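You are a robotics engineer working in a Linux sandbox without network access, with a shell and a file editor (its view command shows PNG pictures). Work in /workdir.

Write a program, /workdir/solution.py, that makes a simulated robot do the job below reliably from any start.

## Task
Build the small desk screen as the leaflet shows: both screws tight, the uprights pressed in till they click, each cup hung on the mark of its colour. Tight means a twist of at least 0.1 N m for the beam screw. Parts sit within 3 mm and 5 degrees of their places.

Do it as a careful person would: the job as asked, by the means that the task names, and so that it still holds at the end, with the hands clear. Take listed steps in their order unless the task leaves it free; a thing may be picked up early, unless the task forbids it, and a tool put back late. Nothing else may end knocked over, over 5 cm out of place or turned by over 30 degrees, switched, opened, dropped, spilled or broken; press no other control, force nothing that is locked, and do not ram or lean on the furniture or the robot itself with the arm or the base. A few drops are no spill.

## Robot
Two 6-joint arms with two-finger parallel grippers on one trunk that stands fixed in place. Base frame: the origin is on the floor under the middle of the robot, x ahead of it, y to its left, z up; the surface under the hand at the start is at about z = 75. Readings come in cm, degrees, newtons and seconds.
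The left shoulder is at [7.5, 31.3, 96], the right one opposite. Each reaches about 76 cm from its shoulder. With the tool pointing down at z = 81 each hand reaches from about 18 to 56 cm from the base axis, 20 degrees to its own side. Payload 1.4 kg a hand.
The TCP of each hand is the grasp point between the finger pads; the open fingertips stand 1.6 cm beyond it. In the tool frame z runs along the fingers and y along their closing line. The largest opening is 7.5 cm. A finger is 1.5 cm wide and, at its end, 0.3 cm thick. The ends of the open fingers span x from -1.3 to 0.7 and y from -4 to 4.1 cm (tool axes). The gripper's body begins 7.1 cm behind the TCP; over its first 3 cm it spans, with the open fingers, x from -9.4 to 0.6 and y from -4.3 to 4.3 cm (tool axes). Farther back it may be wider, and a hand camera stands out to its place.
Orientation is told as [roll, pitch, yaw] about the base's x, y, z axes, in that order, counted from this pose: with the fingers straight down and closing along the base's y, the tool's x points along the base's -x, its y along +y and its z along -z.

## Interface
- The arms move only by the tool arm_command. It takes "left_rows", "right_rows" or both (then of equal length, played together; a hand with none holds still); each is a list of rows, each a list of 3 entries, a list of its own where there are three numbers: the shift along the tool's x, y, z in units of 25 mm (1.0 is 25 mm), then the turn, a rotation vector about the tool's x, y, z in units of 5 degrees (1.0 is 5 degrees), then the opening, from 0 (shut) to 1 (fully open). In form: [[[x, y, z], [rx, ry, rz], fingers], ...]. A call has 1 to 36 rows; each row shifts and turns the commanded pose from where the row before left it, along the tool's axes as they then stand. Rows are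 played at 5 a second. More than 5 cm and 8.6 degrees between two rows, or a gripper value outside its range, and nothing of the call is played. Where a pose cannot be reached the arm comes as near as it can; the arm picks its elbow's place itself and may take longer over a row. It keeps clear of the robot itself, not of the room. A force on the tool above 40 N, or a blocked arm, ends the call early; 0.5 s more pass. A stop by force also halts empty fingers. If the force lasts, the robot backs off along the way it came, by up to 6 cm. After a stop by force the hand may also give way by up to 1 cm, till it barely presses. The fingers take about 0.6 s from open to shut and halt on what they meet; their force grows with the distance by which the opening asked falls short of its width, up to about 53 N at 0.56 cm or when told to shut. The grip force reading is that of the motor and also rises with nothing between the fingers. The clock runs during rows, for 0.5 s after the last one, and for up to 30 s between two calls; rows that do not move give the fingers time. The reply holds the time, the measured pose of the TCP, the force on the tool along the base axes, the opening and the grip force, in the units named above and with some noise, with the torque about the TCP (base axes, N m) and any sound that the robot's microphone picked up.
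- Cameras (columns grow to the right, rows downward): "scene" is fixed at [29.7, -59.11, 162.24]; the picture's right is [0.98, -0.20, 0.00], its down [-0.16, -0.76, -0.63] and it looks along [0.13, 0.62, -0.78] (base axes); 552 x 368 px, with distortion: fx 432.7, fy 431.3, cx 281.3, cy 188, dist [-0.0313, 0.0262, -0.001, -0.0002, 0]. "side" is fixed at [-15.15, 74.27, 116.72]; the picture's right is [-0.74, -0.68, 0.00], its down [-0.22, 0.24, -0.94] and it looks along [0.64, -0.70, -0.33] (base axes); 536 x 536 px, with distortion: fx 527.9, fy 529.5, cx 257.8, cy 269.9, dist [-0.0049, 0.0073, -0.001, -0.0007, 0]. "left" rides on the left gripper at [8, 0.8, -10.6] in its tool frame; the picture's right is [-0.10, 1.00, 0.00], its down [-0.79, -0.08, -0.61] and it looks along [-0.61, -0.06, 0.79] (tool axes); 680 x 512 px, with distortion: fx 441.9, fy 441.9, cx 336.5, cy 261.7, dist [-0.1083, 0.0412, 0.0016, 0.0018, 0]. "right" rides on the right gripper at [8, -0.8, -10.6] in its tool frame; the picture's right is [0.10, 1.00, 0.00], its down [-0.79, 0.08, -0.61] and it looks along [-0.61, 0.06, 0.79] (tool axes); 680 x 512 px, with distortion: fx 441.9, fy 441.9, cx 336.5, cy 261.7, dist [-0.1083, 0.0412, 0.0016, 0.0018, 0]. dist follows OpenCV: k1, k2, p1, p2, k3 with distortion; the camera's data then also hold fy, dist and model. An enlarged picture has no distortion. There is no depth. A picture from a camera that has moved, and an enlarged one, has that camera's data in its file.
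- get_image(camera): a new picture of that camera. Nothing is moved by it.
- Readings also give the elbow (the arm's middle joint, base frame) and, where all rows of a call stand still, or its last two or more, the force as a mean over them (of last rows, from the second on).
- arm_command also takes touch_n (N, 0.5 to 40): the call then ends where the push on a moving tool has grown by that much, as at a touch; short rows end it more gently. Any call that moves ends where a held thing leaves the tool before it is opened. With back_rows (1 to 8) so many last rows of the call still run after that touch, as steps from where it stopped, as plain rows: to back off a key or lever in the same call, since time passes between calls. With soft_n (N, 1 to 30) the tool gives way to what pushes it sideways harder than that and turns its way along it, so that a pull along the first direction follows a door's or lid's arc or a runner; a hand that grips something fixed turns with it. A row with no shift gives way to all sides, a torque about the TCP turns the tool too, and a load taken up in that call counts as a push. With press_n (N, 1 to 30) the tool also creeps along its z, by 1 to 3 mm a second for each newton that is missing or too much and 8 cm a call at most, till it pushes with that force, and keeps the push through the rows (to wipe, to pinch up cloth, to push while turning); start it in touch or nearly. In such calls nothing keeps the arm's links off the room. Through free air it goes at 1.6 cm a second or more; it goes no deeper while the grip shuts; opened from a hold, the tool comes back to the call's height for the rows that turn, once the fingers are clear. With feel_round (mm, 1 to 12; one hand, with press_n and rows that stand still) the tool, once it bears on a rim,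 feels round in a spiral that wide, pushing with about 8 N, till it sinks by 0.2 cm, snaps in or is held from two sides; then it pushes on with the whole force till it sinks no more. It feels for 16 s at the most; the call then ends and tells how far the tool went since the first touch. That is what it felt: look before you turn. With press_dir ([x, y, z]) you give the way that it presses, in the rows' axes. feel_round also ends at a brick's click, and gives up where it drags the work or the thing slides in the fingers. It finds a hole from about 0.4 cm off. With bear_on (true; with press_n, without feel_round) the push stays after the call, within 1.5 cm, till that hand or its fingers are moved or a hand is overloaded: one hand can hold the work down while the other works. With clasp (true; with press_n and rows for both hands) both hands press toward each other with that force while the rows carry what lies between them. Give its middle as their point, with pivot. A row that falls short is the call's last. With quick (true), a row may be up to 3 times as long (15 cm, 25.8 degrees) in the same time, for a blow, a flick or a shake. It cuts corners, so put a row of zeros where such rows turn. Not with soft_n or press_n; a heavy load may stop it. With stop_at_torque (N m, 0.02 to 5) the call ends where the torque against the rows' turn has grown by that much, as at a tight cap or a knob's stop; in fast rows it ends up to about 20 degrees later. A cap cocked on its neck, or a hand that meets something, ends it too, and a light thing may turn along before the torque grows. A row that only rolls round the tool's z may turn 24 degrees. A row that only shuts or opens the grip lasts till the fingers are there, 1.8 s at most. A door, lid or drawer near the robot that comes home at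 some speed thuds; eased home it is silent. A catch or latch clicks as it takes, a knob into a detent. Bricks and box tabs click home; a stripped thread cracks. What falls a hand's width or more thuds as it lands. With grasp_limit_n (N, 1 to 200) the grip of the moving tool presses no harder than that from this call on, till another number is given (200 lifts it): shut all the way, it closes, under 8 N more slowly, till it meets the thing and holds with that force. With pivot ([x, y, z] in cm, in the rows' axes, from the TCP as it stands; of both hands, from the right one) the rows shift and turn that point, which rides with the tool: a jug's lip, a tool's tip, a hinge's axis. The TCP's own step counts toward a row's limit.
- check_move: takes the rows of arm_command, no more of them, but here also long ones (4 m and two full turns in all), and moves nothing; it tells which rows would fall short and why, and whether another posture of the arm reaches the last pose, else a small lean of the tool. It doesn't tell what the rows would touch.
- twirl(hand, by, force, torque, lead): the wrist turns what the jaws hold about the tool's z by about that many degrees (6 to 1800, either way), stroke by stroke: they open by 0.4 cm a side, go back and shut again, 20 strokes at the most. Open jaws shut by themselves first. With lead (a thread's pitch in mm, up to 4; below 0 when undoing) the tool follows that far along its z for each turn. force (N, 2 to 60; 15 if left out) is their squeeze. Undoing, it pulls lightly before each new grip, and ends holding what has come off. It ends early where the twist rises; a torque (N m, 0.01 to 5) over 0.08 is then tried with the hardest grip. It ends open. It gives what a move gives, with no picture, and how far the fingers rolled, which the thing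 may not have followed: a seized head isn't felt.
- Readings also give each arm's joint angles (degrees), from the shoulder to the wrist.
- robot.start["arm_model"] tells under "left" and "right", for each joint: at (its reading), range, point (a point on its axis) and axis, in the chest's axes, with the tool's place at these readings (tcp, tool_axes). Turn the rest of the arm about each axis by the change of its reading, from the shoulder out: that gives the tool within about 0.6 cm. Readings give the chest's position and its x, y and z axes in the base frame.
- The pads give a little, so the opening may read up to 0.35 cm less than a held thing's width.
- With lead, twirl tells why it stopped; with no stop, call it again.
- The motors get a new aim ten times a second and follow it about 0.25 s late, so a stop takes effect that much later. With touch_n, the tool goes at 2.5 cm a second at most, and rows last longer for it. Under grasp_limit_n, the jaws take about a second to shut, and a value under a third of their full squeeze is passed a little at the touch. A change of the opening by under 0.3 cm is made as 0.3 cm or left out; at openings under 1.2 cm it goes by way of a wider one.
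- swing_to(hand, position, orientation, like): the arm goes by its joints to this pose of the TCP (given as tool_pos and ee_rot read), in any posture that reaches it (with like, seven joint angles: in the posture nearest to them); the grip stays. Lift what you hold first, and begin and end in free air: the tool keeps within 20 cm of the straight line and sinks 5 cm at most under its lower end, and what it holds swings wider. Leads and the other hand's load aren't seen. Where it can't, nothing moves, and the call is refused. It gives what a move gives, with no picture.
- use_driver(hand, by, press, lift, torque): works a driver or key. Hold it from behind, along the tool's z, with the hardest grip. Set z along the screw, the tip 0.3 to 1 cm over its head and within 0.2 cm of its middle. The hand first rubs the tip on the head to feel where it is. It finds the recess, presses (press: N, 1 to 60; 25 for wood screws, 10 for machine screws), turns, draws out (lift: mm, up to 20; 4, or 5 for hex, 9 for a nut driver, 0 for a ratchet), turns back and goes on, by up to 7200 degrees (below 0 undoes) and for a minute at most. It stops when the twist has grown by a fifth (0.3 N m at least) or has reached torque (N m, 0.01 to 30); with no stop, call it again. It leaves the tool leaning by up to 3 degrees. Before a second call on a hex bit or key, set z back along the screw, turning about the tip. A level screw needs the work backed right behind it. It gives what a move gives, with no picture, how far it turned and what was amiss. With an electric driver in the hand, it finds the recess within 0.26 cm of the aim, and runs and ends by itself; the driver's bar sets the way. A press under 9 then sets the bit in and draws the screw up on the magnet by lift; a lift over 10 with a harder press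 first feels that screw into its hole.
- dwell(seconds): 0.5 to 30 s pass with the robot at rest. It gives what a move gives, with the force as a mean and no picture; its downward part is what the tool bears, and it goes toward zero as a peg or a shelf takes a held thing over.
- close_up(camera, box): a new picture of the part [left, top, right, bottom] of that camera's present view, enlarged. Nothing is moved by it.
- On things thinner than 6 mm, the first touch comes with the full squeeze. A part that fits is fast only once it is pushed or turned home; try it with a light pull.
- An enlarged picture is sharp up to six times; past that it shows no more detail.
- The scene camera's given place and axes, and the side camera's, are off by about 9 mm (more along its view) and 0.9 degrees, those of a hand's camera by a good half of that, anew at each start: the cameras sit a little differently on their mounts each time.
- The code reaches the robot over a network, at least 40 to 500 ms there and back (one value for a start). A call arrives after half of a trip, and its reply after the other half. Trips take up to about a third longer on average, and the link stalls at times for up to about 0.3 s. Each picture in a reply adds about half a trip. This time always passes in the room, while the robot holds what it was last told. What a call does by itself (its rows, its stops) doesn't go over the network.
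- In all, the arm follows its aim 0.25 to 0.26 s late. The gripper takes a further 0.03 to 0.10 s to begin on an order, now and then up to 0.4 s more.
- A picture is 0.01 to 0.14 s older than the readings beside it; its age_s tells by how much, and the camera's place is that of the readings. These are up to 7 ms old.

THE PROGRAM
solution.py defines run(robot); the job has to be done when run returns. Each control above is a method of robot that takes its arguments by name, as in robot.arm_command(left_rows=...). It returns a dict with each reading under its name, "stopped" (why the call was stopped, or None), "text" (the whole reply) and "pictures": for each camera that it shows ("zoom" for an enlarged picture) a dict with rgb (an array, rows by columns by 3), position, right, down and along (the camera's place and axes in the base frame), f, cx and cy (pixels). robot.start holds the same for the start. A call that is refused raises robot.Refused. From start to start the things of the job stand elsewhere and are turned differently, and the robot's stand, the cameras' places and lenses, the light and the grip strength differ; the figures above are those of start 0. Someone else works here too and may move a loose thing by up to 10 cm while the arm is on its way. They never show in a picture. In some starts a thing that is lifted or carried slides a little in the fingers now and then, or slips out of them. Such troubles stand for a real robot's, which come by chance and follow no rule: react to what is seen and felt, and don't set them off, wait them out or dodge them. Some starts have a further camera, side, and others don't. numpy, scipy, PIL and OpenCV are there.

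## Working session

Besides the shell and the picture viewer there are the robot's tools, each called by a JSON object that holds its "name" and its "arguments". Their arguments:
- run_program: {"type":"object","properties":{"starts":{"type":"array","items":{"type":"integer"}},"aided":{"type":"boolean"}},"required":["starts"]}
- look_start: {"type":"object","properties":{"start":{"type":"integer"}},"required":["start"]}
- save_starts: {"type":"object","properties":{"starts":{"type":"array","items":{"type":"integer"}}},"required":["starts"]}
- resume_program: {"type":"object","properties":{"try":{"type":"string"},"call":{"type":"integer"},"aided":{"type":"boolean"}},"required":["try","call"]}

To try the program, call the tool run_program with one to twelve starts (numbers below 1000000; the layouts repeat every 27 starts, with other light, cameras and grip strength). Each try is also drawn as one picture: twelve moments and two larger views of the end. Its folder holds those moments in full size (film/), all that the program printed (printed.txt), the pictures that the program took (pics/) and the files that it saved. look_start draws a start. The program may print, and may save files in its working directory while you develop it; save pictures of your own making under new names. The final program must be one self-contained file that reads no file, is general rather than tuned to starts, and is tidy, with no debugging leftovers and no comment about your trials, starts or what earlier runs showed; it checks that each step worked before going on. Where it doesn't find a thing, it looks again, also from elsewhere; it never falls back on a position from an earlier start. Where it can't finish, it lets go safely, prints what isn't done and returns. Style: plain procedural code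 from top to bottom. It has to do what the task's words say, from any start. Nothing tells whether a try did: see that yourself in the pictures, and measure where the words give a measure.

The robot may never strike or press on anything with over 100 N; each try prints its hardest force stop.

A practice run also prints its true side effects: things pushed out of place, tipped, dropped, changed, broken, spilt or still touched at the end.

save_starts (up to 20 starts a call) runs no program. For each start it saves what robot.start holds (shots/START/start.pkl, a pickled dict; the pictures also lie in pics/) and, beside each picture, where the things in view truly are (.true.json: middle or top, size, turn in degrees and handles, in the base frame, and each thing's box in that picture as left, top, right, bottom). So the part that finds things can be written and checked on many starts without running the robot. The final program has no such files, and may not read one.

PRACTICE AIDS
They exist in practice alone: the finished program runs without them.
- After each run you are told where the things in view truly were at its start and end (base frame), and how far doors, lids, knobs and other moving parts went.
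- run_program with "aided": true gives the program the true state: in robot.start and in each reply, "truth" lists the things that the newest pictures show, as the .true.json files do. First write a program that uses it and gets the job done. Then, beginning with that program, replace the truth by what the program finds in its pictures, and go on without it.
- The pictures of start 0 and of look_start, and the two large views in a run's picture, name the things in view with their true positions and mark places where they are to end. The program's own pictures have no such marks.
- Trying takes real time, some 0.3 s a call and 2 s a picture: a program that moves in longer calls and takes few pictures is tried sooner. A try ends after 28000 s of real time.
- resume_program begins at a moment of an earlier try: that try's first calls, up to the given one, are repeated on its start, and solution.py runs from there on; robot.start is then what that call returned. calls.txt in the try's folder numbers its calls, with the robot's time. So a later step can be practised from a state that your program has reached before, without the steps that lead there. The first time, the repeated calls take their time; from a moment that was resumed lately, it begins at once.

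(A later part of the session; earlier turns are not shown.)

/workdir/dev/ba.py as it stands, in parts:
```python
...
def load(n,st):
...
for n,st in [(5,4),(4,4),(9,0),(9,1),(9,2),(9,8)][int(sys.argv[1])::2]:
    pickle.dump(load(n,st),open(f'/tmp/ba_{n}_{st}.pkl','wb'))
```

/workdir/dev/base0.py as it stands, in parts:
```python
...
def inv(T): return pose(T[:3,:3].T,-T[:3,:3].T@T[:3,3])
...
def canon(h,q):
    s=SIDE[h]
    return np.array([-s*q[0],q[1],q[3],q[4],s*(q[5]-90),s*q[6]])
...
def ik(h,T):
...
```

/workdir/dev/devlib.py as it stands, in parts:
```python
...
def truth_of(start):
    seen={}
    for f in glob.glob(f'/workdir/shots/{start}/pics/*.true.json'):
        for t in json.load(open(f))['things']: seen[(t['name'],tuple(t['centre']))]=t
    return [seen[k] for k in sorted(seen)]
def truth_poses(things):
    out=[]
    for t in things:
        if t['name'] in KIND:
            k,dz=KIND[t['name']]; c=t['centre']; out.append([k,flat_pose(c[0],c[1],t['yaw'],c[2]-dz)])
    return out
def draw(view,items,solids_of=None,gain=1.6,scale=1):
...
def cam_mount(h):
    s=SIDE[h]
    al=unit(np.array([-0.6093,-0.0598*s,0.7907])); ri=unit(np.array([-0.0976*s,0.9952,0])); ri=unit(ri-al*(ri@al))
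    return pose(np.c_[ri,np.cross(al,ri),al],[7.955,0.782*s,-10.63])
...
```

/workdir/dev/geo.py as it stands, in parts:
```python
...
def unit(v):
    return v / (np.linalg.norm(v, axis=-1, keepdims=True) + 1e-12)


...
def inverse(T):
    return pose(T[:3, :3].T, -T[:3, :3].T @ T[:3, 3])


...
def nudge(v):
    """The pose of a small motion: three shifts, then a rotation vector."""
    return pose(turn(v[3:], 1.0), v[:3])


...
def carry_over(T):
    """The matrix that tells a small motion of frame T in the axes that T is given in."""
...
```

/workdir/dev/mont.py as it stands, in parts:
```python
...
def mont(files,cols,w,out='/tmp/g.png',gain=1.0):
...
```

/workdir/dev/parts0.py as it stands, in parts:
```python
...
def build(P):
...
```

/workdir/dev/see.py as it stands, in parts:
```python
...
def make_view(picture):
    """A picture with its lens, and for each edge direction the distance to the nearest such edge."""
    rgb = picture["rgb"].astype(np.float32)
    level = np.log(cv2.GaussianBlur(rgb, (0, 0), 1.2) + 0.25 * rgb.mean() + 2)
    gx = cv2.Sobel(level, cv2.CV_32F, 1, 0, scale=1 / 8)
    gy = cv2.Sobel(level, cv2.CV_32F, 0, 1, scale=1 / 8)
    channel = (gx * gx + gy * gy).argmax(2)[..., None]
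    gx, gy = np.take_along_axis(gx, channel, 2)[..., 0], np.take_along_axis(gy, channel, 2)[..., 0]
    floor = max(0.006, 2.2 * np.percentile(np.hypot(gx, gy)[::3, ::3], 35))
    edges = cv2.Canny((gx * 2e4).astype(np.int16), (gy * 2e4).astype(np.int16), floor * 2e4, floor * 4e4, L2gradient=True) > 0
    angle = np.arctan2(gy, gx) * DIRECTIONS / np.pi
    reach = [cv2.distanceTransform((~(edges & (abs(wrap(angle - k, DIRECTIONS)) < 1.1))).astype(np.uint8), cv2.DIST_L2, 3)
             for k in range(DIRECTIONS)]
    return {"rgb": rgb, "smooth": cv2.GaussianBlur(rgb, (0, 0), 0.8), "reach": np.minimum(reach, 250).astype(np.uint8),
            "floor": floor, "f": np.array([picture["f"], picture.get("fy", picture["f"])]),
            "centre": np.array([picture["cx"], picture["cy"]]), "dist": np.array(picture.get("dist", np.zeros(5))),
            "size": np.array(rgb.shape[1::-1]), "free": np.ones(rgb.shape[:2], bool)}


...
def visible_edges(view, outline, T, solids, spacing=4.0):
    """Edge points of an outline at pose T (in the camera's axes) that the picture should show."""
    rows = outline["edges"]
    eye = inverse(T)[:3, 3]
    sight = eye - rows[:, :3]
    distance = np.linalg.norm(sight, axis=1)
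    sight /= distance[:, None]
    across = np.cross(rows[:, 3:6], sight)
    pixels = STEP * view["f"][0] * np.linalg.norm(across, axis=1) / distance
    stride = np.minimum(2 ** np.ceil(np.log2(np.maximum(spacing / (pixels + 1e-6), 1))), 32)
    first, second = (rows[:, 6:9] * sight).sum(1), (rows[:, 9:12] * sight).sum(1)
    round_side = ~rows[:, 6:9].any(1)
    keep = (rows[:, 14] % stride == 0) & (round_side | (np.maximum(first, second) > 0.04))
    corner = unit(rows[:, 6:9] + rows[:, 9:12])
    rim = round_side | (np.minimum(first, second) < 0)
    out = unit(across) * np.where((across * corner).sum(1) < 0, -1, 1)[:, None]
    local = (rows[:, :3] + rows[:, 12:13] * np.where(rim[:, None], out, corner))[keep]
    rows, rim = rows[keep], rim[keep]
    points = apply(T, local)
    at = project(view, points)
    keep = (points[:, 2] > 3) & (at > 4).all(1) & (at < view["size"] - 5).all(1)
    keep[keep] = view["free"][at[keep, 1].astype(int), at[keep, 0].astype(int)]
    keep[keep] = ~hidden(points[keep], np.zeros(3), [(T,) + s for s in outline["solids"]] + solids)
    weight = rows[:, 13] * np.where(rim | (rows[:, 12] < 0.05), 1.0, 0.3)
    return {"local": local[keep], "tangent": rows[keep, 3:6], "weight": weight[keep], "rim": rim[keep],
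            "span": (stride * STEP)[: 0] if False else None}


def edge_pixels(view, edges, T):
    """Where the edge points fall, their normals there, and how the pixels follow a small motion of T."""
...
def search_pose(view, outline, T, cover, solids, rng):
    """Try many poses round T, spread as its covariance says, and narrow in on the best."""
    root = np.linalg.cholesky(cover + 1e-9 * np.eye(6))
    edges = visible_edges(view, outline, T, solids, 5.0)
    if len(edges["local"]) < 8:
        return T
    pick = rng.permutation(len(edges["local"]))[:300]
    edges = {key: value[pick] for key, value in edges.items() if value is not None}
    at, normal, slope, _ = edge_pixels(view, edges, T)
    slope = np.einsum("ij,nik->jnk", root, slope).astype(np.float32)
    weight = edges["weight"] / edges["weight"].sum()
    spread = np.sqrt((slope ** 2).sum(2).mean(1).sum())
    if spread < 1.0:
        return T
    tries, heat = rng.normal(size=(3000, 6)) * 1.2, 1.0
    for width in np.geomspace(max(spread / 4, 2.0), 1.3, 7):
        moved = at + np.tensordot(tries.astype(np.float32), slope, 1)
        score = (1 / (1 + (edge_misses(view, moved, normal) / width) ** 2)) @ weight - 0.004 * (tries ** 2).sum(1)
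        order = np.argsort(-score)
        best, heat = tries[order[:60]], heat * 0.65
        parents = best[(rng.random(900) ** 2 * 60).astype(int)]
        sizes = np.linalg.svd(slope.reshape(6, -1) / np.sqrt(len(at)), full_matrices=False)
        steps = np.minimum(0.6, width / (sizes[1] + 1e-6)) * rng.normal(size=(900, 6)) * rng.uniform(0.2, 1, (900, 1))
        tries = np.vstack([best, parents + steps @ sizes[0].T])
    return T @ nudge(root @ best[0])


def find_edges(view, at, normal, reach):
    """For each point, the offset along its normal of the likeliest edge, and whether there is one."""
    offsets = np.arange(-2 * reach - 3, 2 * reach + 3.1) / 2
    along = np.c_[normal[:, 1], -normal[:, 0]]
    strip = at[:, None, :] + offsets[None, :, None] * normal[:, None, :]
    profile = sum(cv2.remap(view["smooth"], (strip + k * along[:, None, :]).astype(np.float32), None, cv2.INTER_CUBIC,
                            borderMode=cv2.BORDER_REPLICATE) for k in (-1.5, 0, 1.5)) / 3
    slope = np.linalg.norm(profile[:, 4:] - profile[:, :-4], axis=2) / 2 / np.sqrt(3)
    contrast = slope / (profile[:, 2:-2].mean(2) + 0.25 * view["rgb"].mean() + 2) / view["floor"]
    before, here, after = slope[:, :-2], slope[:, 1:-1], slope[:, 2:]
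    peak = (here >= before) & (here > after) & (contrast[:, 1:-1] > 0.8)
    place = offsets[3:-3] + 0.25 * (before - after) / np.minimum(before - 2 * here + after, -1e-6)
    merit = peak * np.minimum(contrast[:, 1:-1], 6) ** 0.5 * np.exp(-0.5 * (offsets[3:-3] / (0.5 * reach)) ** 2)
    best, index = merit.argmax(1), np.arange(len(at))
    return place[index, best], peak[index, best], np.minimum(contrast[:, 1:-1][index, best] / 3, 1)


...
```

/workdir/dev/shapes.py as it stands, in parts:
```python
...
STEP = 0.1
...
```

View /workdir/start0/pics/000_scene.png

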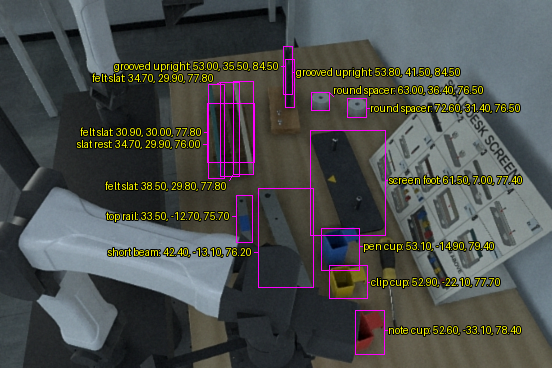

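```bash
cd /workdir/dev; cp /tmp/ba_*.pkl /workdir/dev/; python3 -c "
from devlib import *
for t in truth_of(0): print(t)
"; ls ../runs/005_start4/pics | head -80; cat fing.py
```

```text
{'name': 'beam screw', 'centre': [49.0, 28.5, 77.2], 'size': [1.1, 1.1, 2.4], 'yaw': 172.0, 'tilt': 0, 'foot_top_z': [76.0, 78.4]}
{'name': 'beam screw', 'centre': [49.5, 32.5, 77.2], 'size': [1.1, 1.1, 2.4], 'yaw': 172.0, 'tilt': 0, 'foot_top_z': [76.0, 78.4]}
{'name': 'clip cup', 'centre': [52.9, -22.1, 77.7], 'size': [5.0, 6.7, 5.4], 'yaw': -92.0, 'tilt': 0, 'foot_top_z': [75.0, 80.4]}
{'name': 'felt slat', 'centre': [30.9, 30.0, 77.8], 'size': [33.4, 1.2, 4.4], 'yaw': -92.0, 'tilt': 0, 'foot_top_z': [75.6, 80.0], 'box': [-16, 149, 318, 205]}
{'name': 'felt slat', 'centre': [34.7, 29.9, 77.8], 'size': [33.4, 1.2, 4.4], 'yaw': -92.0, 'tilt': 0, 'foot_top_z': [75.6, 80.0], 'box': [-16, 187, 321, 241]}
{'name': 'felt slat', 'centre': [38.5, 29.8, 77.8], 'size': [33.4, 1.2, 4.4], 'yaw': -92.0, 'tilt': 0, 'foot_top_z': [75.6, 80.0], 'box': [-9, 222, 324, 272]}
{'name': 'grooved upright', 'centre': [53.0, 35.5, 84.5], 'size': [2.8, 2.1, 17.1], 'yaw': -98.0, 'tilt': 0, 'foot_top_z': [76.0, 93.1], 'box': [215, 336, 257, 473]}
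{'name': 'grooved upright', 'centre': [53.8, 41.5, 84.5], 'size': [2.8, 2.1, 17.1], 'yaw': -98.0, 'tilt': 0, 'foot_top_z': [76.0, 93.1], 'box': [265, 339, 307, 476]}
{'name': 'note cup', 'centre': [52.6, -33.1, 78.4], 'size': [5.8, 6.3, 6.9], 'yaw': -83.0, 'tilt': 0, 'foot_top_z': [75.0, 81.9]}
{'name': 'pen cup', 'centre': [53.1, -14.9, 79.4], 'size': [4.6, 6.7, 8.9], 'yaw': -84.0, 'tilt': 0, 'foot_top_z': [75.0, 83.9]}
{'name': 'round spacer', 'centre': [63.0, 36.4, 76.5], 'size': [5.2, 5.2, 3.0], 'yaw': -167.0, 'tilt': 0, 'foot_top_z': [75.0, 78.0], 'box': [247, 367, 279, 410]}
{'name': 'round spacer', 'centre': [72.6, 31.4, 76.5], 'size': [5.2, 5.2, 3.0], 'yaw': -164.0, 'tilt': 0, 'foot_top_z': [75.0, 78.0], 'box': [236, 411, 267, 449]}
{'name': 'screen foot', 'centre': [61.5, 7.0, 77.4], 'size': [34.0, 10.0, 4.8], 'yaw': -90.0, 'tilt': 0, 'foot_top_z': [75.0, 79.8], 'box': [-16, 354, 73, 414]}
{'name': 'short beam', 'centre': [42.4, -13.1, 76.2], 'size': [38.0, 4.0, 2.4], 'yaw': -84.0, 'tilt': 0, 'foot_top_z': [75.0, 77.4]}
{'name': 'slat rest', 'centre': [34.7, 29.9, 76.0], 'size': [20.0, 11.0, 2.0], 'yaw': -92.0, 'tilt': 0, 'foot_top_z': [75.0, 77.0], 'box': [28, 139, 256, 242]}
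{'name': 'top rail', 'centre': [33.5, -12.7, 75.7], 'size': [38.0, 2.2, 1.4], 'yaw': -92.0, 'tilt': 0, 'foot_top_z': [75.0, 76.4]}
000_left.json
000_left.png
000_right.json
000_right.png
000_scene.json
000_scene.png
000_side.json
000_side.png
003_left.json
003_left.png
004_zoom.json
004_zoom.png
005_zoom.json
005_zoom.png
009_left.json
009_left.png
010_zoom.json
010_zoom.png
011_zoom.json
011_zoom.png
015_left.json
015_left.png
016_zoom.json
016_zoom.png
017_zoom.json
017_zoom.png
018_zoom.json
018_zoom.png
022_left.json
022_left.png
023_zoom.json
023_zoom.png
024_zoom.json
024_zoom.png
027_left.json
027_left.png
028_zoom.json
028_zoom.png
030_zoom.json
030_zoom.png
031_zoom.json
031_zoom.png
032_zoom.json
032_zoom.png
035_left.json
035_left.png
037_zoom.json
037_zoom.png
038_zoom.json
038_zoom.png
041_left.json
041_left.png
043_zoom.json
043_zoom.png
044_zoom.json
044_zoom.png
045_zoom.json
045_zoom.png
048_left.json
048_left.png
052_right.json
052_right.png
053_zoom.json
053_zoom.png
054_zoom.json
054_zoom.png
058_right.json
058_right.png
062_right.json
062_right.png
from devlib import *
from scipy.optimize import least_squares
import mont
L=run_log(8); v=make_view(L[0]['pic']); M=cam_mount('left')
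off=[(0,0),(952,0),(0,451)]; ops=[7.49,3.81,1.08]
picks={'Ao':(-1,[[(297,47),(240,128),(62,312),(35,355)],[(1330,40),(1293,113),(1124,305),(1104,351)],[(434,486),(406,555),(258,752),(245,800)]]),
'Ai':(-1,[[(307,52),(318,90),(322,330)],[(1338,43),(1346,85),(1350,335)],[(443,487),(450,540),(459,790)]]),
'Bo':(1,[[(645,17),(712,93),(885,232),(950,318)],[(1514,24),(1560,95),(1718,245),(1750,328)],[(503,480),(540,555),(675,710),(700,790)]]),
'Bi':(1,[[(634,22),(633,55),(670,325)],[(1505,28),(1507,65),(1539,333)],[(493,482),(497,540),(528,790)]]),
'bar':(1,[[(520,350),(940,318)],[(1320,360),(1750,328)],[(270,810),(700,790)]])}
V={}
for k,(s,ps) in picks.items():
    V[k]=[]
    for j in range(len(ps[0])):
        def f(p): return np.concatenate([project(v,apply(inverse(M),[p[0],s*(op/2+p[1]),p[2]]))-[(q[j][0]-o[0])/1.4,(q[j][1]-o[1])/1.4+190] for q,o,op in zip(ps,off,ops)])
        r=least_squares(f,[0,0,0.]); V[k].append(r.x); print(k,r.x,abs(r.fun).max())
    V[k]=np.array(V[k])
def outline(V,h,op):
    rows=[]
    for k,p in V.items():
        s=picks[k][0]*SIDE[h]; q=p*[1,s,1]+[0,s*op/2,0]
        rows+=[line(q[i],q[i+1],X,X) for i in range(len(q)-1)]
    return shape([],rows)
data=[]
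for (n,st),ids in [((8,4),[0,1,2,3,4,6])]+[((9,s),range(6)) for s in (0,1,2,8)]:
    L=run_log(n,st)
    for i in ids:
        e=L[i]
        if e['box'] is None: data.append((st,e['cam'],e['read'][e['cam']+'_opening'],make_view(e['pic'])))
for st in range(20):
    d=pickle.load(open(f'/workdir/shots/{st}/start.pkl','rb'))
    for h in HANDS: data.append((st,h,d[h+'_opening'],make_view(d['pictures'][h])))
for d in data: d[3].pop('rgb0',None)
keys=sorted(set((d[0],d[1]) for d in data)); rng=np.random.default_rng(0)
cov=np.diag([0.35]*3+[0.4]*3)**2
mounts={k:cam_mount(k[1]) for k in keys}
for it in range(6):
    # mounts
    info={}
    for k in keys:
        T=inverse(mounts[k]); 
        A=carry_over(cam_mount(k[1])); C=A@cov@A.T
        ds=[d for d in data if (d[0],d[1])==k]
        if it in(0,2): T=search_pose(ds[0][3],outline(V,k[1],ds[0][2]),inverse(cam_mount(k[1])),C,[],rng)
        mounts[k]=inverse(T)
    for inner in range(4):
        names=[(k,i,j) for k in V for i in range(len(V[k])) for j in range(3)]
        N=len(names)+6*len(keys); H=np.zeros((N,N)); b=np.zeros(N); res=[]
        for st,h,op,vw in data:
            T=inverse(mounts[(st,h)]); o=outline(V,h,op); ki=len(names)+6*keys.index((st,h))
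            base=0
            for k,p in V.items():
                s=picks[k][0]*SIDE[h]; q=p*[1,s,1]+[0,s*op/2,0]
                for i in range(len(q)-1):
                    t=np.linspace(0.08,0.92,int(4+np.linalg.norm(q[i+1]-q[i])*3)); loc=q[i]+t[:,None]*(q[i+1]-q[i])
                    at,nn,sl,dep=edge_pixels(vw,dict(local=loc,tangent=np.tile(unit(q[i+1]-q[i]),(len(t),1))),T)
                    ok=(at>5).all(1)&(at<vw['size']-6).all(1)
                    offs,there,sharp=find_edges(vw,at,nn,6 if it<2 else 3)
                    w=ok*there*sharp/(1+(offs/(2 if it<2 else 0.8))**2)**2
                    J=np.zeros((len(t),N)); r6=np.einsum('nik,nk->ni',sl,nn); J[:,ki:ki+6]=r6
                    J[:,base+3*i:base+3*i+3]=r6[:,:3]*[1,s,1]*(1-t[:,None]); J[:,base+3*i+3:base+3*i+6]=r6[:,:3]*[1,s,1]*t[:,None]
                    H+=J.T@(J*w[:,None]); b+=J.T@(offs*w); res+=list(offs[ok&there])
                base+=3*len(q)
        for i,k in enumerate(keys):
            sl=slice(len(names)+6*i,len(names)+6*i+6); A=carry_over(cam_mount(k[1])); I=np.linalg.inv(A@cov@A.T)
            H[sl,sl]+=I; b[sl]+=I@gap(inverse(mounts[k]),inverse(cam_mount(k[1])))
        H[:len(names),:len(names)]+=np.eye(len(names))*10
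        # slide along the edges is not seen: damp it
        d=np.linalg.solve(H,b)
        for (k,i,j),x in zip(names,d): V[k][i,j]+=x
        for i,k in enumerate(keys): mounts[k]=inverse(inverse(mounts[k])@nudge(d[len(names)+6*i:len(names)+6*i+6]))
    print(it,np.median(np.abs(res)),np.mean(np.abs(res)<0.7))
for k in V: print(k,V[k].round(3).tolist())
E=np.array([gap(cam_mount(k[1]),mounts[k]) for k in keys]); print(E.mean(0),E.std(0)); 
for k,e in zip(keys,E):
    if k[0] in(0,1,2,4,8): print(k,e)
pickle.dump((V,mounts),open('fing.pkl','wb'))
mont.mont([draw(d[3],[(outline(V,d[1],d[2]),inverse(mounts[(d[0],d[1])]))]) for d in [data[i] for i in (0,3,8,9,40,45)]],3,600)
```

```bash
cd /workdir/dev; python3 - <<'E'
s=open('see.py').read()
s=s.replace('''    return {"local": local[keep], "tangent": rows[keep, 3:6], "weight": weight[keep], "rim": rim[keep],
            "span": (stride * STEP)[: 0] if False else None}''','''    return {"local": local[keep], "tangent": rows[keep, 3:6], "weight": weight[keep], "rim": rim[keep], "index": index[keep]}''')
s=s.replace('''    rows, rim = rows[keep], rim[keep]
''','''    rows, rim, index = rows[keep], rim[keep], np.flatnonzero(keep)
''')
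s=s.replace("edges = {key: value[pick] for key, value in edges.items() if value is not None}","edges = {key: value[pick] for key, value in edges.items()}")
s=s.replace('''(profile[:, 2:-2].mean(2) + 0.25 * view["rgb"].mean() + 2)''','''(profile[:, 2:-2].mean(2) + view["dark"])''')
s=s.replace('''"floor": floor, "f"''','''"floor": floor, "dark": 0.25 * rgb.mean() + 2, "f"''')
open('see.py','w').write(s)
E
cat > ba2.py <<'E'
from devlib import *
import parts0,sys,mont
P=dict(parts0.P)
if os.path.exists('P.json'): P.update(json.load(open('P.json')))
names=[k for k in P if not k.startswith('block')]
sets=[(5,4),(4,4),(9,0),(9,1),(9,2),(9,8)]
D=[pickle.load(open(f'ba_{n}_{st}.pkl','rb')) for n,st in sets]
for d in D:
    d['W0']=[[k,T.copy()] for k,T in truth_poses(truth_of([s for s,x in zip(sets,D) if x is d][0][1])) if k!='block']
    for v in d['views']:
        v['dark']=0.25*v['rgb'].mean()+2
        if 'share' in v: v['rel']=inverse(d['views'][v['share']]['C0'])@v['C0']
def local_of(rows,eye):
    sight=unit(eye-rows[:,:3]); across=np.cross(rows[:,3:6],sight)
    first,second=(rows[:,6:9]*sight).sum(1),(rows[:,9:12]*sight).sum(1)
    corner=unit(rows[:,6:9]+rows[:,9:12]); rim=~rows[:,6:9].any(1)|(np.minimum(first,second)<0)
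    out=unit(across)*np.where((across*corner).sum(1)<0,-1,1)[:,None]
    return rows[:,:3]+rows[:,12:13]*np.where(rim[:,None],out,corner)
for it,reach in enumerate([4,3,3,2,2,2]):
    S=parts0.build(P); dS={}
    for n in names:
        for eps in(1e-5,-1e-5):
            S2=parts0.build({**P,n:P[n]+eps})
            if all(S2[k]['edges'].shape==S[k]['edges'].shape for k in S): break
        for k in S:
            if S2[k]['edges'].shape==S[k]['edges'].shape and abs(S2[k]['edges']-S[k]['edges']).max()>0: dS.setdefault(k,[]).append((names.index(n),S2[k]['edges'],eps))
    NP=len(names); HH=np.eye(NP)/0.2**2; bb=np.array([(parts0.P[n]-P[n])/0.2**2 for n in names])*0; back=[]; res=[]
    for d in D:
        W=d['W']; V=d['views']; N=NP+3*len(W)+6*len(V); H=np.zeros((N,N)); b=np.zeros(N)
        for j,v in enumerate(V):
            cj=v.get('share',j); C=V[cj]['C']; Cv=C@v['rel'] if 'share' in v else C
            vv=dict(v,smooth=v['smooth'].astype(np.float32))
            sol=[[(inverse(Cv)@T,)+s for s in S[k]['solids']] for k,T in W]
            for i,(k,T) in enumerate(W):
                Tc=inverse(Cv)@T
                if Tc[2,3]<-15: continue
                e=visible_edges(vv,S[k],Tc,[s for ii,ss in enumerate(sol) if ii!=i for s in ss])
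                if len(e['local'])<4: continue
                at,nn,sl,dep=edge_pixels(vv,e,Tc); z=v['f'][0]/442
                off,there,sharp=find_edges(vv,at,nn,int(reach*min(2,z**0.5)))
                r6=np.einsum('nik,nk->ni',sl,nn); scale=v['f'][0]/dep; err=np.hypot(0.35,0.012*scale)
                w=e['weight']*there*sharp/(1+(off/np.maximum(0.4*reach,2*err))**2)**2/err**2*np.minimum(0.25,5/scale/1.5)
                cols=[NP+3*i,NP+3*i+1,NP+3*i+2]+list(range(NP+3*len(W)+6*cj,NP+3*len(W)+6*cj+6))
                J=[r6[:,[0,1,5]],-r6@carry_over(inverse(T)@C)]
                eye=inverse(Tc)[:3,3]; l0=local_of(S[k]['edges'][e['index']],eye)
                for ni,E2,eps in dS.get(k,[]):
                    cols.append(ni); J.append((((local_of(E2[e['index']],eye)-l0)/eps)*r6[:,:3]).sum(1)[:,None])
                J=np.hstack(J); H[np.ix_(cols,cols)]+=J.T@(J*w[:,None]); b[cols]+=J.T@(off*w); res+=list((off/err)[there])
        for i,(k,T) in enumerate(W):
            sl=slice(NP+3*i,NP+3*i+3); I=np.diag(1/np.array([0.035,0.035,0.3])**2); H[sl,sl]+=I; b[sl]+=I@gap(T,d['W0'][i][1])[[0,1,5]]
        H[NP+3*len(W):,NP+3*len(W):]+=np.eye(6*len(V))*1.0
        Hi=np.linalg.inv(H[NP:,NP:]); HH+=H[:NP,:NP]-H[:NP,NP:]@Hi@H[NP:,:NP]; bb+=b[:NP]-H[:NP,NP:]@Hi@b[NP:]; back.append((Hi,H[NP:,:NP],b[NP:]))
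    dp=np.linalg.solve(HH,bb)
    for n,x in zip(names,dp): P[n]+=float(x)
    for d,(Hi,Hx,b) in zip(D,back):
        x=Hi@(b-Hx@dp); W=d['W']
        for i in range(len(W)): W[i][1]=W[i][1]@nudge(np.array([x[3*i],x[3*i+1],0,0,0,x[3*i+2]]))
        for j,v in enumerate(d['views']):
            if 'share' not in v: o=3*len(W)+6*j; v['C']=v['C']@nudge(x[o:o+6]); v['cov']=Hi[o:o+6,o:o+6]
    print(it,np.median(np.abs(res)),flush=True)
sd=np.sqrt(np.diag(np.linalg.inv(HH)))
for n,s in zip(names,sd): print(f'{n}={P[n]:.3f}({parts0.P[n]},{s:.3f})',end='  ')
json.dump(P,open('P.json','w'))
for (n,st),d in zip(sets,D): pickle.dump(d,open(f'ba_{n}_{st}.pkl','wb'))
E
time python3 ba2.py
```

```text
0 0.907110089433674
1 0.5004717033693828
2 0.45993514602756663
3 0.4210122143739436
4 0.41133201638174444
5 0.4063300950366402
plate=0.743(0.8,0.006)  corner=1.619(1.5,0.014)  stud=9.996(10.0,0.003)  studr=0.597(0.6,0.002)  studtop=4.755(4.8,0.004)  studhole=0.249(0.28,0.003)  tri0=-4.585(-4.3,0.013)  tri1=-2.607(-2.0,0.006)  triw=1.350(1.3,0.010)  plater=0.136(0.05,0.012)  footw=5.031(5.0,0.004)  footl=17.000(17.0,0.005)  spr=2.601(2.6,0.003)  sph=2.904(3.0,0.007)  sphole=0.620(0.72,0.008)  sprr=-0.013(0.05,0.012)  post=17.190(17.3,0.005)  bighole=0.705(0.72,0.002)  small=0.320(0.33,0.002)  beamw=1.995(2.0,0.001)  beaml=18.986(19.0,0.005)  beamh=2.355(2.4,0.003)  slatl=16.658(16.7,0.005)  slatw=0.596(0.6,0.001)  slath=4.315(4.4,0.004)  slatr=0.066(0.1,0.006)  railw=1.104(1.1,0.001)  raill=18.982(19.0,0.005)  railh=1.364(1.4,0.003)  railhole=0.466(0.47,0.002)  mark=9.102(9.0,0.019)  markw=2.200(1.9,0.002)  uw=1.402(1.4,0.002)  ut=1.017(1.05,0.002)  flange=0.358(0.3,0.003)  body=13.931(14.0,0.009)  web=0.500(0.5,0.200)  pin=0.405(0.43,0.005)  pintop=15.569(15.6,0.009)  webtop=14.200(14.2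,0.200)  peg=0.675(0.7,0.012)  pegl=1.500(1.5,0.200)  ubase=0.600(0.6,0.200)  head=0.493(0.55,0.003)  headh=0.205(0.4,0.007)  shank=0.291(0.3,0.004)  screwl=2.000(2.0,0.200)  headr=-0.140(0.08,0.017)  
real	0m40.152s
user	0m42.625s
sys	0m1.351s
```

```bash
cd /workdir/dev; cat > ov.py <<'E'
from devlib import *
import parts0,sys,mont
P=dict(parts0.P); P.update(json.load(open('P.json'))); S=parts0.build(P)
d=pickle.load(open(f'ba_{sys.argv[1]}.pkl','rb')); ims=[]
for j in map(int,sys.argv[2].split(',')):
    v=d['views'][j]; C=d['views'][v['share']]['C']@v['rel'] if 'share' in v else v['C']
    v['smooth']=v['smooth'].astype(np.float32)
    im=draw(v,[(S[k],inverse(C)@T) for k,T in d['W']]); cv2.putText(im,str(j),(5,25),0,0.8,(0,255,255),2); ims.append(im)
mont.mont(ims,int(sys.argv[3]),int(sys.argv[4]))
E
python3 ov.py 5_4 0,1,2,3,4,5,6,7,8,9,10,11,12,13,14,15,16,17,18,19 5 390
```

```text
(no output)
```

View /tmp/g.png

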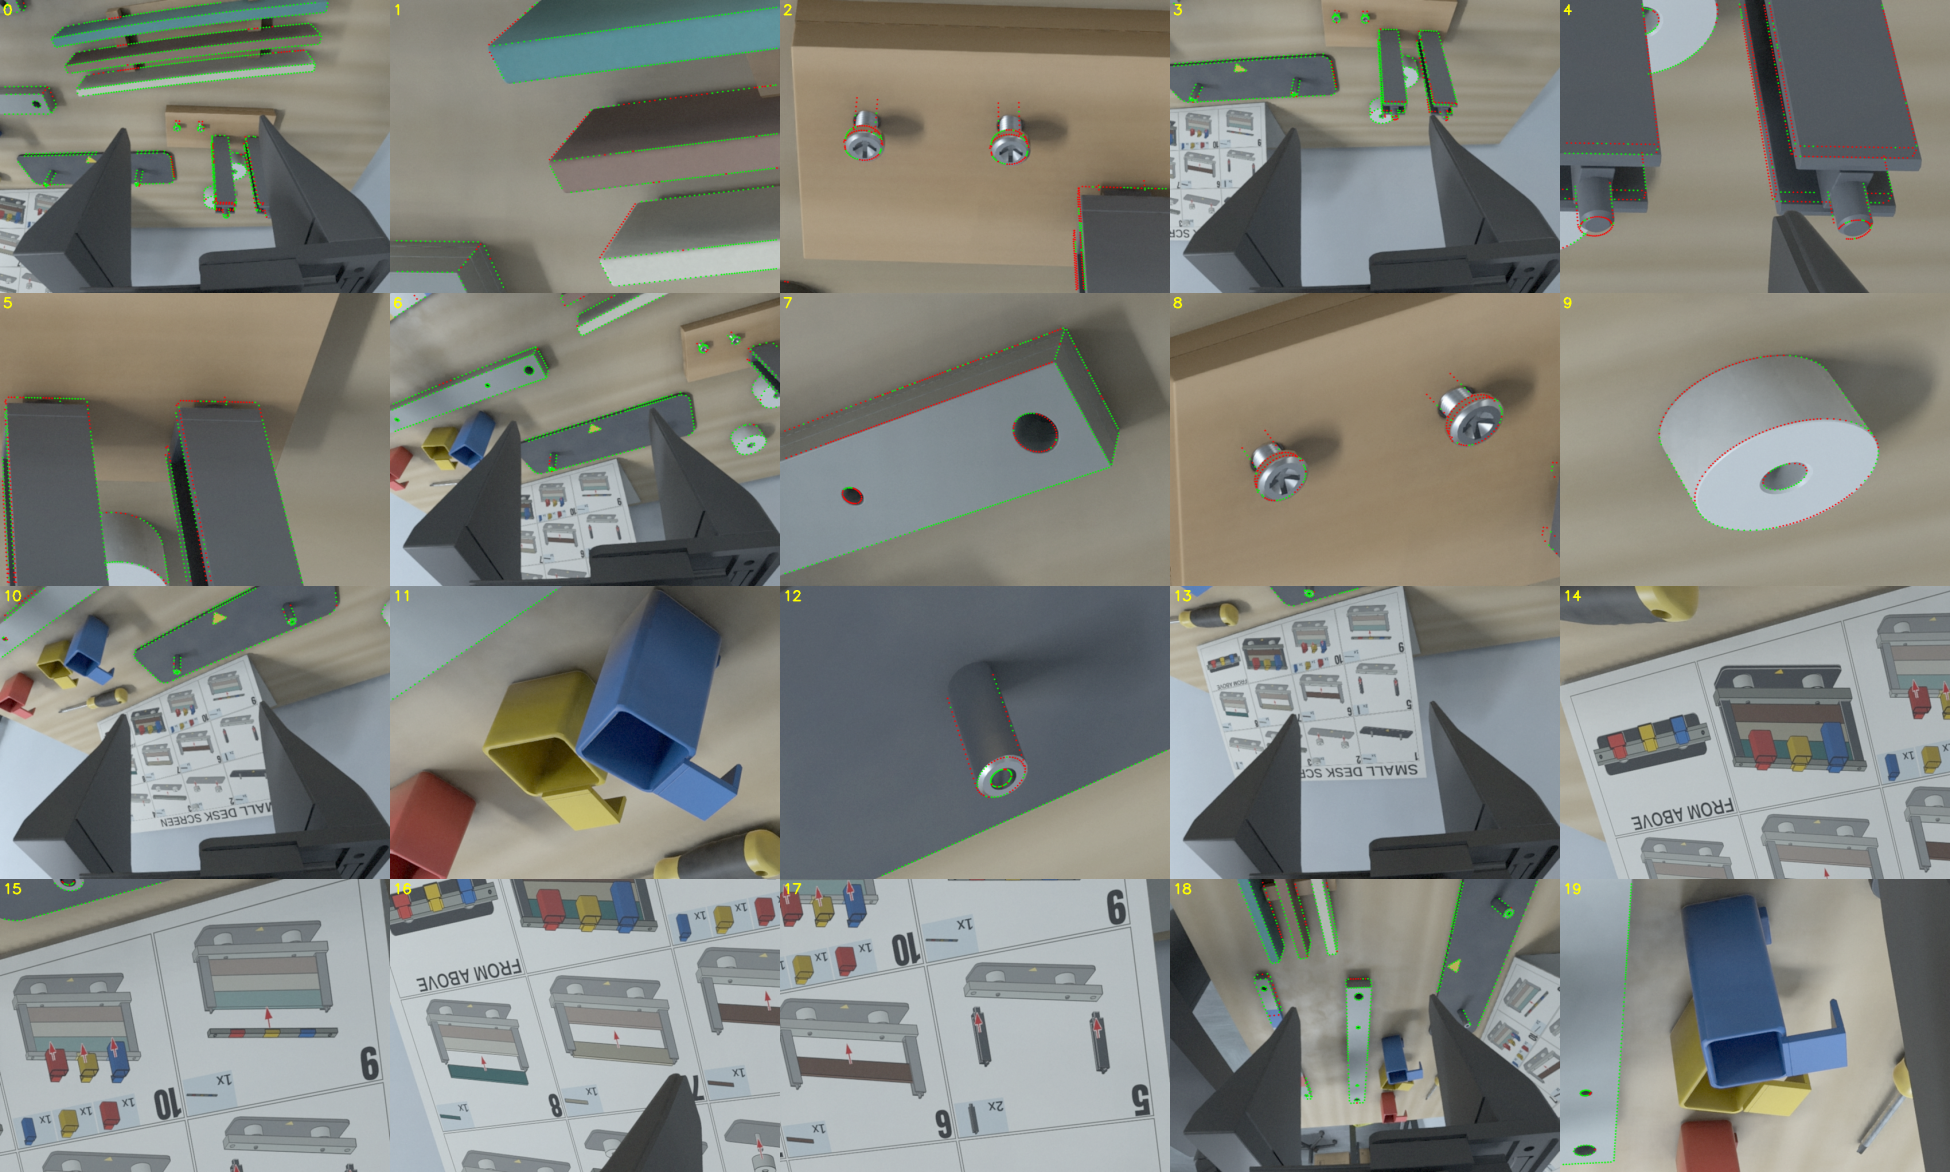

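```bash
cd /workdir/dev; cat > ke.py <<'E'
from devlib import *
import base0
out={}
for st in(0,1,2,8):
    d=pickle.load(open(f'ba_9_{st}.pkl','rb'))
    for h in HANDS:
        rows=[]
        for j,v in enumerate(d['views']):
            if v['e']['cam']!=h or 'share' in v: continue
            r=v['e']['read']; Tr=v['C0']@inverse(cam_mount(h)); Tt=v['C']@inverse(v['M'])
            rows.append(dict(q=np.array(base0.ik(h,Tr)[0]),qj=base0.canon(h,r[h+'_joint angles']),C=v['C'],M=v['M'],cov=v['cov'],Tr=Tr,f=r[h+'_ft_force'],op=r[h+'_opening'],cnt=v['q'][1]))
            if st in(0,):
                print(h,j,rows[-1]['q'].round(1),(base0.ik(h,Tt)[0]-rows[-1]['q']).round(1),gap(Tr,Tt).round(1),np.sqrt(np.diag(v['cov'])).max().round(2))
        out[st,h]=rows
pickle.dump(out,open('kin.pkl','wb'))
E
python3 ke.py; python3 -c "
import pickle
d=pickle.load(open('/workdir/shots/0/start.pkl','rb')); print(d['arm_model']['left'])"
```

```text
left 0 [  0.3  -2.3 111.3  79.9  -0.2  -0.5] [ 0.3  1.1 -1.   0.5  0.4 -0.3] [-0.2  0.2 -0.1 -0.3  0.6  0. ] 0.09
left 2 [  0.2  -2.3 111.3  79.9  -0.2  -0.5] [ 0.3  1.  -1.   0.5  0.4 -0.3] [-0.2  0.2 -0.1 -0.3  0.5  0. ] 0.09
left 4 [  0.2  -2.3 111.3  79.9  -0.2  -0.5] [ 0.3  1.1 -1.1  0.5  0.3 -0.3] [-0.3  0.2 -0.1 -0.3  0.6  0. ] 0.1
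left 6 [-38.5  -2.2 120.7  47.   -5.2 107.9] [ 0.7  0.7 -0.2  1.1  1.3 -1. ] [-0.9  0.2  0.3 -1.  -1.8  0.2] 0.11
left 7 [-54.7  19.7  93.3  59.9  22.3  61.8] [ 0.3  0.5  0.   0.8  1.4 -0.6] [-0.2  0.7  0.4 -1.9 -0.6  0.8] 0.04
left 8 [-16.2  -6.  113.6  70.5  -3.6  41.1] [ 0.2  0.9 -0.7  0.7  1.  -0.4] [-0.3  0.3  0.1 -1.3  0.   0.2] 0.06
left 9 [-22.4   1.6  92.   79.6 -15.8 -74.3] [ 0.2  0.8 -0.5  0.8  0.9 -0.2] [ 0.4  0.   0.1  0.7  1.2 -0.3] 0.07
left 10 [-42.9   0.9 118.   60.9  40.6  23. ] [ 0.7  0.6 -0.2  0.2  1.1 -1. ] [-0.1  0.5  0.3 -1.4  0.4  0.9] 0.05
left 11 [-43.1   1.  117.8  61.2  42.6  24.5] [ 0.7  0.6 -0.3  0.2  1.2 -0.9] [-0.1  0.5  0.3 -1.5  0.4  0.8] 0.05
left 12 [-43.8  -0.7 119.8  59.6  40.7  22.6] [ 0.3  0.5 -0.2  0.1  1.1 -0.9] [-0.1  0.4  0.2 -1.2  0.1  1. ] 0.05
left 13 [   3.1  -12.   121.2   60.4  -21.5 -100.6] [-0.4  1.1 -0.6  0.5  0.4  0.2] [-0.  -0.   0.2  1.1  0.1 -0.2] 0.05
left 14 [  3.9   8.  104.4  70.8 -11.4  -9.4] [-0.1  1.2 -1.4  1.   0.2 -0.3] [-0.2  0.1 -0.1 -0.1  0.8  0.3] 0.07
left 15 [-15.1   8.   92.3  76.9 -10.1   1. ] [ 0.2  1.1 -1.1  1.   0.7 -0.4] [-0.1  0.3  0.  -0.7  1.  -0. ] 0.04
left 16 [-31.2 -23.7 112.9  78.1   0.8 -32.3] [ 0.4  0.8 -0.1  0.4  0.8 -0.4] [ 0.3  0.3  0.1 -0.2  1.4  0.1] 0.05
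left 17 [-20.5  12.8  94.5  52.7 -12.2  14.1] [-0.   0.9 -1.   1.4  1.  -0.5] [ 0.1  0.4  0.1 -1.3  1.   0.2] 0.06
left 18 [-19.9  14.2  92.6  53.1 -12.2  15.3] [ 0.3  1.  -1.1  1.5  0.9 -0.4] [ 0.   0.6  0.1 -1.4  1.  -0.2] 0.06
left 19 [-20.8  12.9  94.4  51.3 -13.6  14.1] [ 0.   1.  -1.1  1.5  0.8 -0.6] [ 0.1  0.3  0.1 -1.1  1.1  0.2] 0.06
left 20 [-20.7  12.7 104.1  69.4  20.9  27.5] [ 0.1  1.  -1.2  0.8  0.7 -0.4] [-0.3  0.2 -0.  -0.9  0.2  0.6] 0.08
left 21 [-15.8 -30.  117.   72.4  -0.6 -85.3] [-0.   0.9 -0.1  0.2  0.5 -0.3] [ 0.1 -0.   0.2  1.   0.6  0.3] 0.05
left 22 [-63.4   6.4 105.3  71.9  28.9   0.4] [ 0.4  0.7  0.   0.3  1.5 -0.5] [ 0.2  0.5  0.3 -1.5  1.2  0.7] 0.05
left 23 [  3.8  -2.1 121.   61.  -26.3  26.8] [-0.1  1.2 -0.9  0.9  0.6 -0.3] [-0.1  0.1  0.  -1.   0.7 -0.1] 0.06
left 24 [-25.6  10.   97.3  48.    4.5 108. ] [ 0.1  0.6 -0.4  1.1  0.8 -0.5] [-0.4  0.3  0.4 -1.1 -1.2  0.6] 0.06
left 25 [-25.2  11.6  95.7  48.2   5.9 109.6] [ 0.3  0.8 -0.5  1.2  1.  -0.4] [-0.6  0.2  0.5 -1.  -1.6  0.3] 0.06
left 26 [-26.   10.5  97.4  46.2   4.5 108.1] [-0.1  0.7 -0.3  1.1  0.8 -0.5] [-0.2  0.4  0.4 -1.1 -1.1  0.8] 0.05
left 27 [-41.   31.6  69.5  55.    4.6  14. ] [ 0.1  1.1 -1.2  1.7  1.  -0.6] [ 0.2  0.5  0.2 -1.4  1.2  0.6] 0.12
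right 1 [ -0.5  -2.2 111.1  79.9   0.1   0.9] [ 2.2 -1.8  1.1 -1.9 -3.1  0.1] [-0.3 -0.2  0.   3.4 -2.5 -2.2] 0.1
right 3 [ -0.4  -2.2 111.1  79.9   0.    0.7] [ 2.1 -1.8  1.1 -1.8 -3.1  0.1] [-0.3 -0.2  0.   3.4 -2.5 -2.1] 0.12
right 5 [ -0.4  -2.2 111.1  79.9   0.    0.6] [ 2.  -1.9  1.4 -2.1 -3.   0.3] [-0.3 -0.3  0.1  3.3 -2.7 -2.2] 0.15
right 28 [ 36.5  17.6 108.9  41.9 -32.4  73.3] [ 2.7 -0.5  0.1 -0.7 -3.5 -0.6] [-0.6 -0.6 -1.3  3.1  2.1 -1. ] 0.13
right 29 [26.9  7.1 84.3 80.4  4.  29.2] [ 2.6 -1.   0.5 -1.8 -3.7 -0.1] [-0.6 -0.  -0.3  3.9 -0.4 -2.5] 0.06
right 30 [ 33.    0.7 110.5  58.3   1.3 -97.1] [ 2.6 -0.8  0.3 -1.3 -3.9 -0.4] [ 0.4  0.3 -0.1 -2.3 -3.1 -2.1] 0.08
right 31 [  55.1    0.5  112.3   34.1   -0.8 -101.6] [ 2.7 -0.2 -0.3 -1.2 -4.5  0. ] [ 0.8  0.5 -0.1 -2.4 -2.6 -2.2] 0.04
right 32 [ 61.3  -2.5 103.9  46.7 -10.9 -90.5] [ 2.8  0.2 -0.8 -0.9 -4.7 -0.3] [ 0.5  0.8 -0.2 -1.9 -3.1 -1.7] 0.04
right 33 [ 61.5  -2.4 102.7  48.6 -10.6 -88.9] [ 3.1  0.2 -0.8 -0.8 -4.7 -0.2] [ 0.7  0.8 -0.3 -1.9 -3.1 -2. ] 0.04
right 34 [ 61.1  -3.9 104.1  46.5 -12.4 -90.3] [ 2.8  0.2 -0.8 -0.8 -4.9 -0.3] [ 0.4  0.8 -0.3 -2.  -3.3 -1.5] 0.04
right 35 [ 29.5  37.1  61.9  70.3   8.1 -35.5] [ 1.8 -1.   1.2 -2.2 -3.9  0.2] [-0.2  0.4  0.2  1.9 -3.5 -2.2] 0.07
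right 36 [ 29.8  11.2 104.9  54.3  -2.8  13.8] [ 2.3 -0.9  0.4 -1.5 -3.6 -0.2] [-0.6  0.1 -0.3  3.6 -1.3 -1.9] 0.05
right 37 [ 21.2  -8.1 122.   32.3  16.8  88. ] [ 2.8 -1.5  0.9 -1.7 -4.4 -0.3] [-0.6 -0.5 -0.4  1.8  2.7 -2.5] 0.04
right 38 [46.1 27.3 82.  39.2  4.9  7.1] [ 2.3 -0.4  0.3 -1.9 -4.1  0.4] [-0.8  0.7 -0.   3.1 -1.5 -2.5] 0.05
right 39 [ 55.9  26.7  86.2  78.8 -28.2  -0.2] [ 2.5  0.3 -1.1 -1.  -3.1 -0.4] [-1.1  0.3 -0.9  3.5 -2.8 -1. ] 0.07
right 40 [ 55.9  27.6  86.1  79.8 -28.1  -0. ] [ 2.7  0.5 -1.2 -0.9 -3.1 -0.4] [-1.2  0.3 -0.9  3.7 -2.7 -1.1] 0.08
right 41 [ 55.6  26.4  87.4  78.7 -29.8  -1.3] [ 2.3  0.4 -1.  -1.1 -3.2 -0.4] [-1.1  0.1 -0.8  3.5 -2.7 -0.6] 0.08
right 42 [ 34.6  35.7  66.8  63.5   5.3 -47.4] [ 1.9 -0.9  1.  -2.  -4.1  0.3] [-0.   0.5  0.1  1.1 -3.9 -2.2] 0.07
right 43 [ 36.5  -3.5 116.8  53.8   4.9  54.1] [ 2.8 -0.8  0.2 -1.6 -3.8 -0.7] [-0.7 -0.4 -0.4  3.5  1.3 -2.2] 0.05
right 44 [ 63.6  44.4  51.6  82.3 -14.4  42.1] [ 2.3  0.9 -1.9 -0.8 -3.5  0.1] [-1.4 -0.3 -0.7  4.1  0.5 -1.8] 0.08
right 45 [33.5 23.8 86.3 44.1 12.4 -1.3] [ 2.  -0.8  0.9 -2.2 -4.3  0.2] [-0.5  0.3  0.1  3.3 -1.8 -2.4] 0.04
right 46 [36.9  5.8 97.9 51.4 17.6 10.5] [ 2.4 -0.8  0.4 -2.1 -4.4 -0.3] [-0.7  0.2  0.1  3.6 -1.2 -2.5] 0.04
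right 47 [37.4  6.7 97.9 53.3 18.9 11.7] [ 2.7 -0.8  0.3 -1.9 -4.2 -0.1] [-0.7  0.3  0.2  3.4 -0.9 -2.9] 0.04
right 48 [36.7  5.2 99.5 51.8 17.5 10.6] [ 2.3 -0.9  0.4 -2.  -4.3 -0.2] [-0.7  0.1  0.1  3.7 -1.2 -2.5] 0.04
right 49 [  9.  -25.1 117.2  65.1  23.8  89. ] [ 3.  -2.   0.6 -1.6 -4.1 -0.8] [-0.3 -0.3 -0.4  1.8  2.8 -2.8] 0.05
{'at': [-41.27, 4.71, 0.0, 91.0, 84.47, 90.69, -40.71], 'range': [[-148.0, 173.0], [-88.0, 118.0], [0.0, 0.0], [2.0, 175.0], [-88.0, 88.0], [2.0, 178.0], [-118.0, 118.0]], 'point': [[6.0, 30.0, -4.09], [7.5, 31.32, 0.0], [7.5, 31.32, 0.0], [9.13, 32.75, 26.31], [27.9, 49.22, 29.85], [30.85, 51.81, 22.43], [27.85, 49.23, 18.92]], 'axis': [[0.0, 0.0, -1.0], [-0.6596, 0.7516, 0.0], [0.0, 0.0, 0.0], [-0.6596, 0.7516, 0.0], [-0.6596, 0.7516, 0.0], [0.7516, 0.6596, -0.0031], [0.0102, -0.0069, 0.9999]], 'slides': [False, False, False, False, False, False, False], 'tcp': [23.32, 49.28, 5.86], 'tool_axes': [[-0.9999, -0.0098, 0.0102], [-0.0097, 0.9999, 0.007], [-0.0102, 0.0069, -0.9999]]}
```

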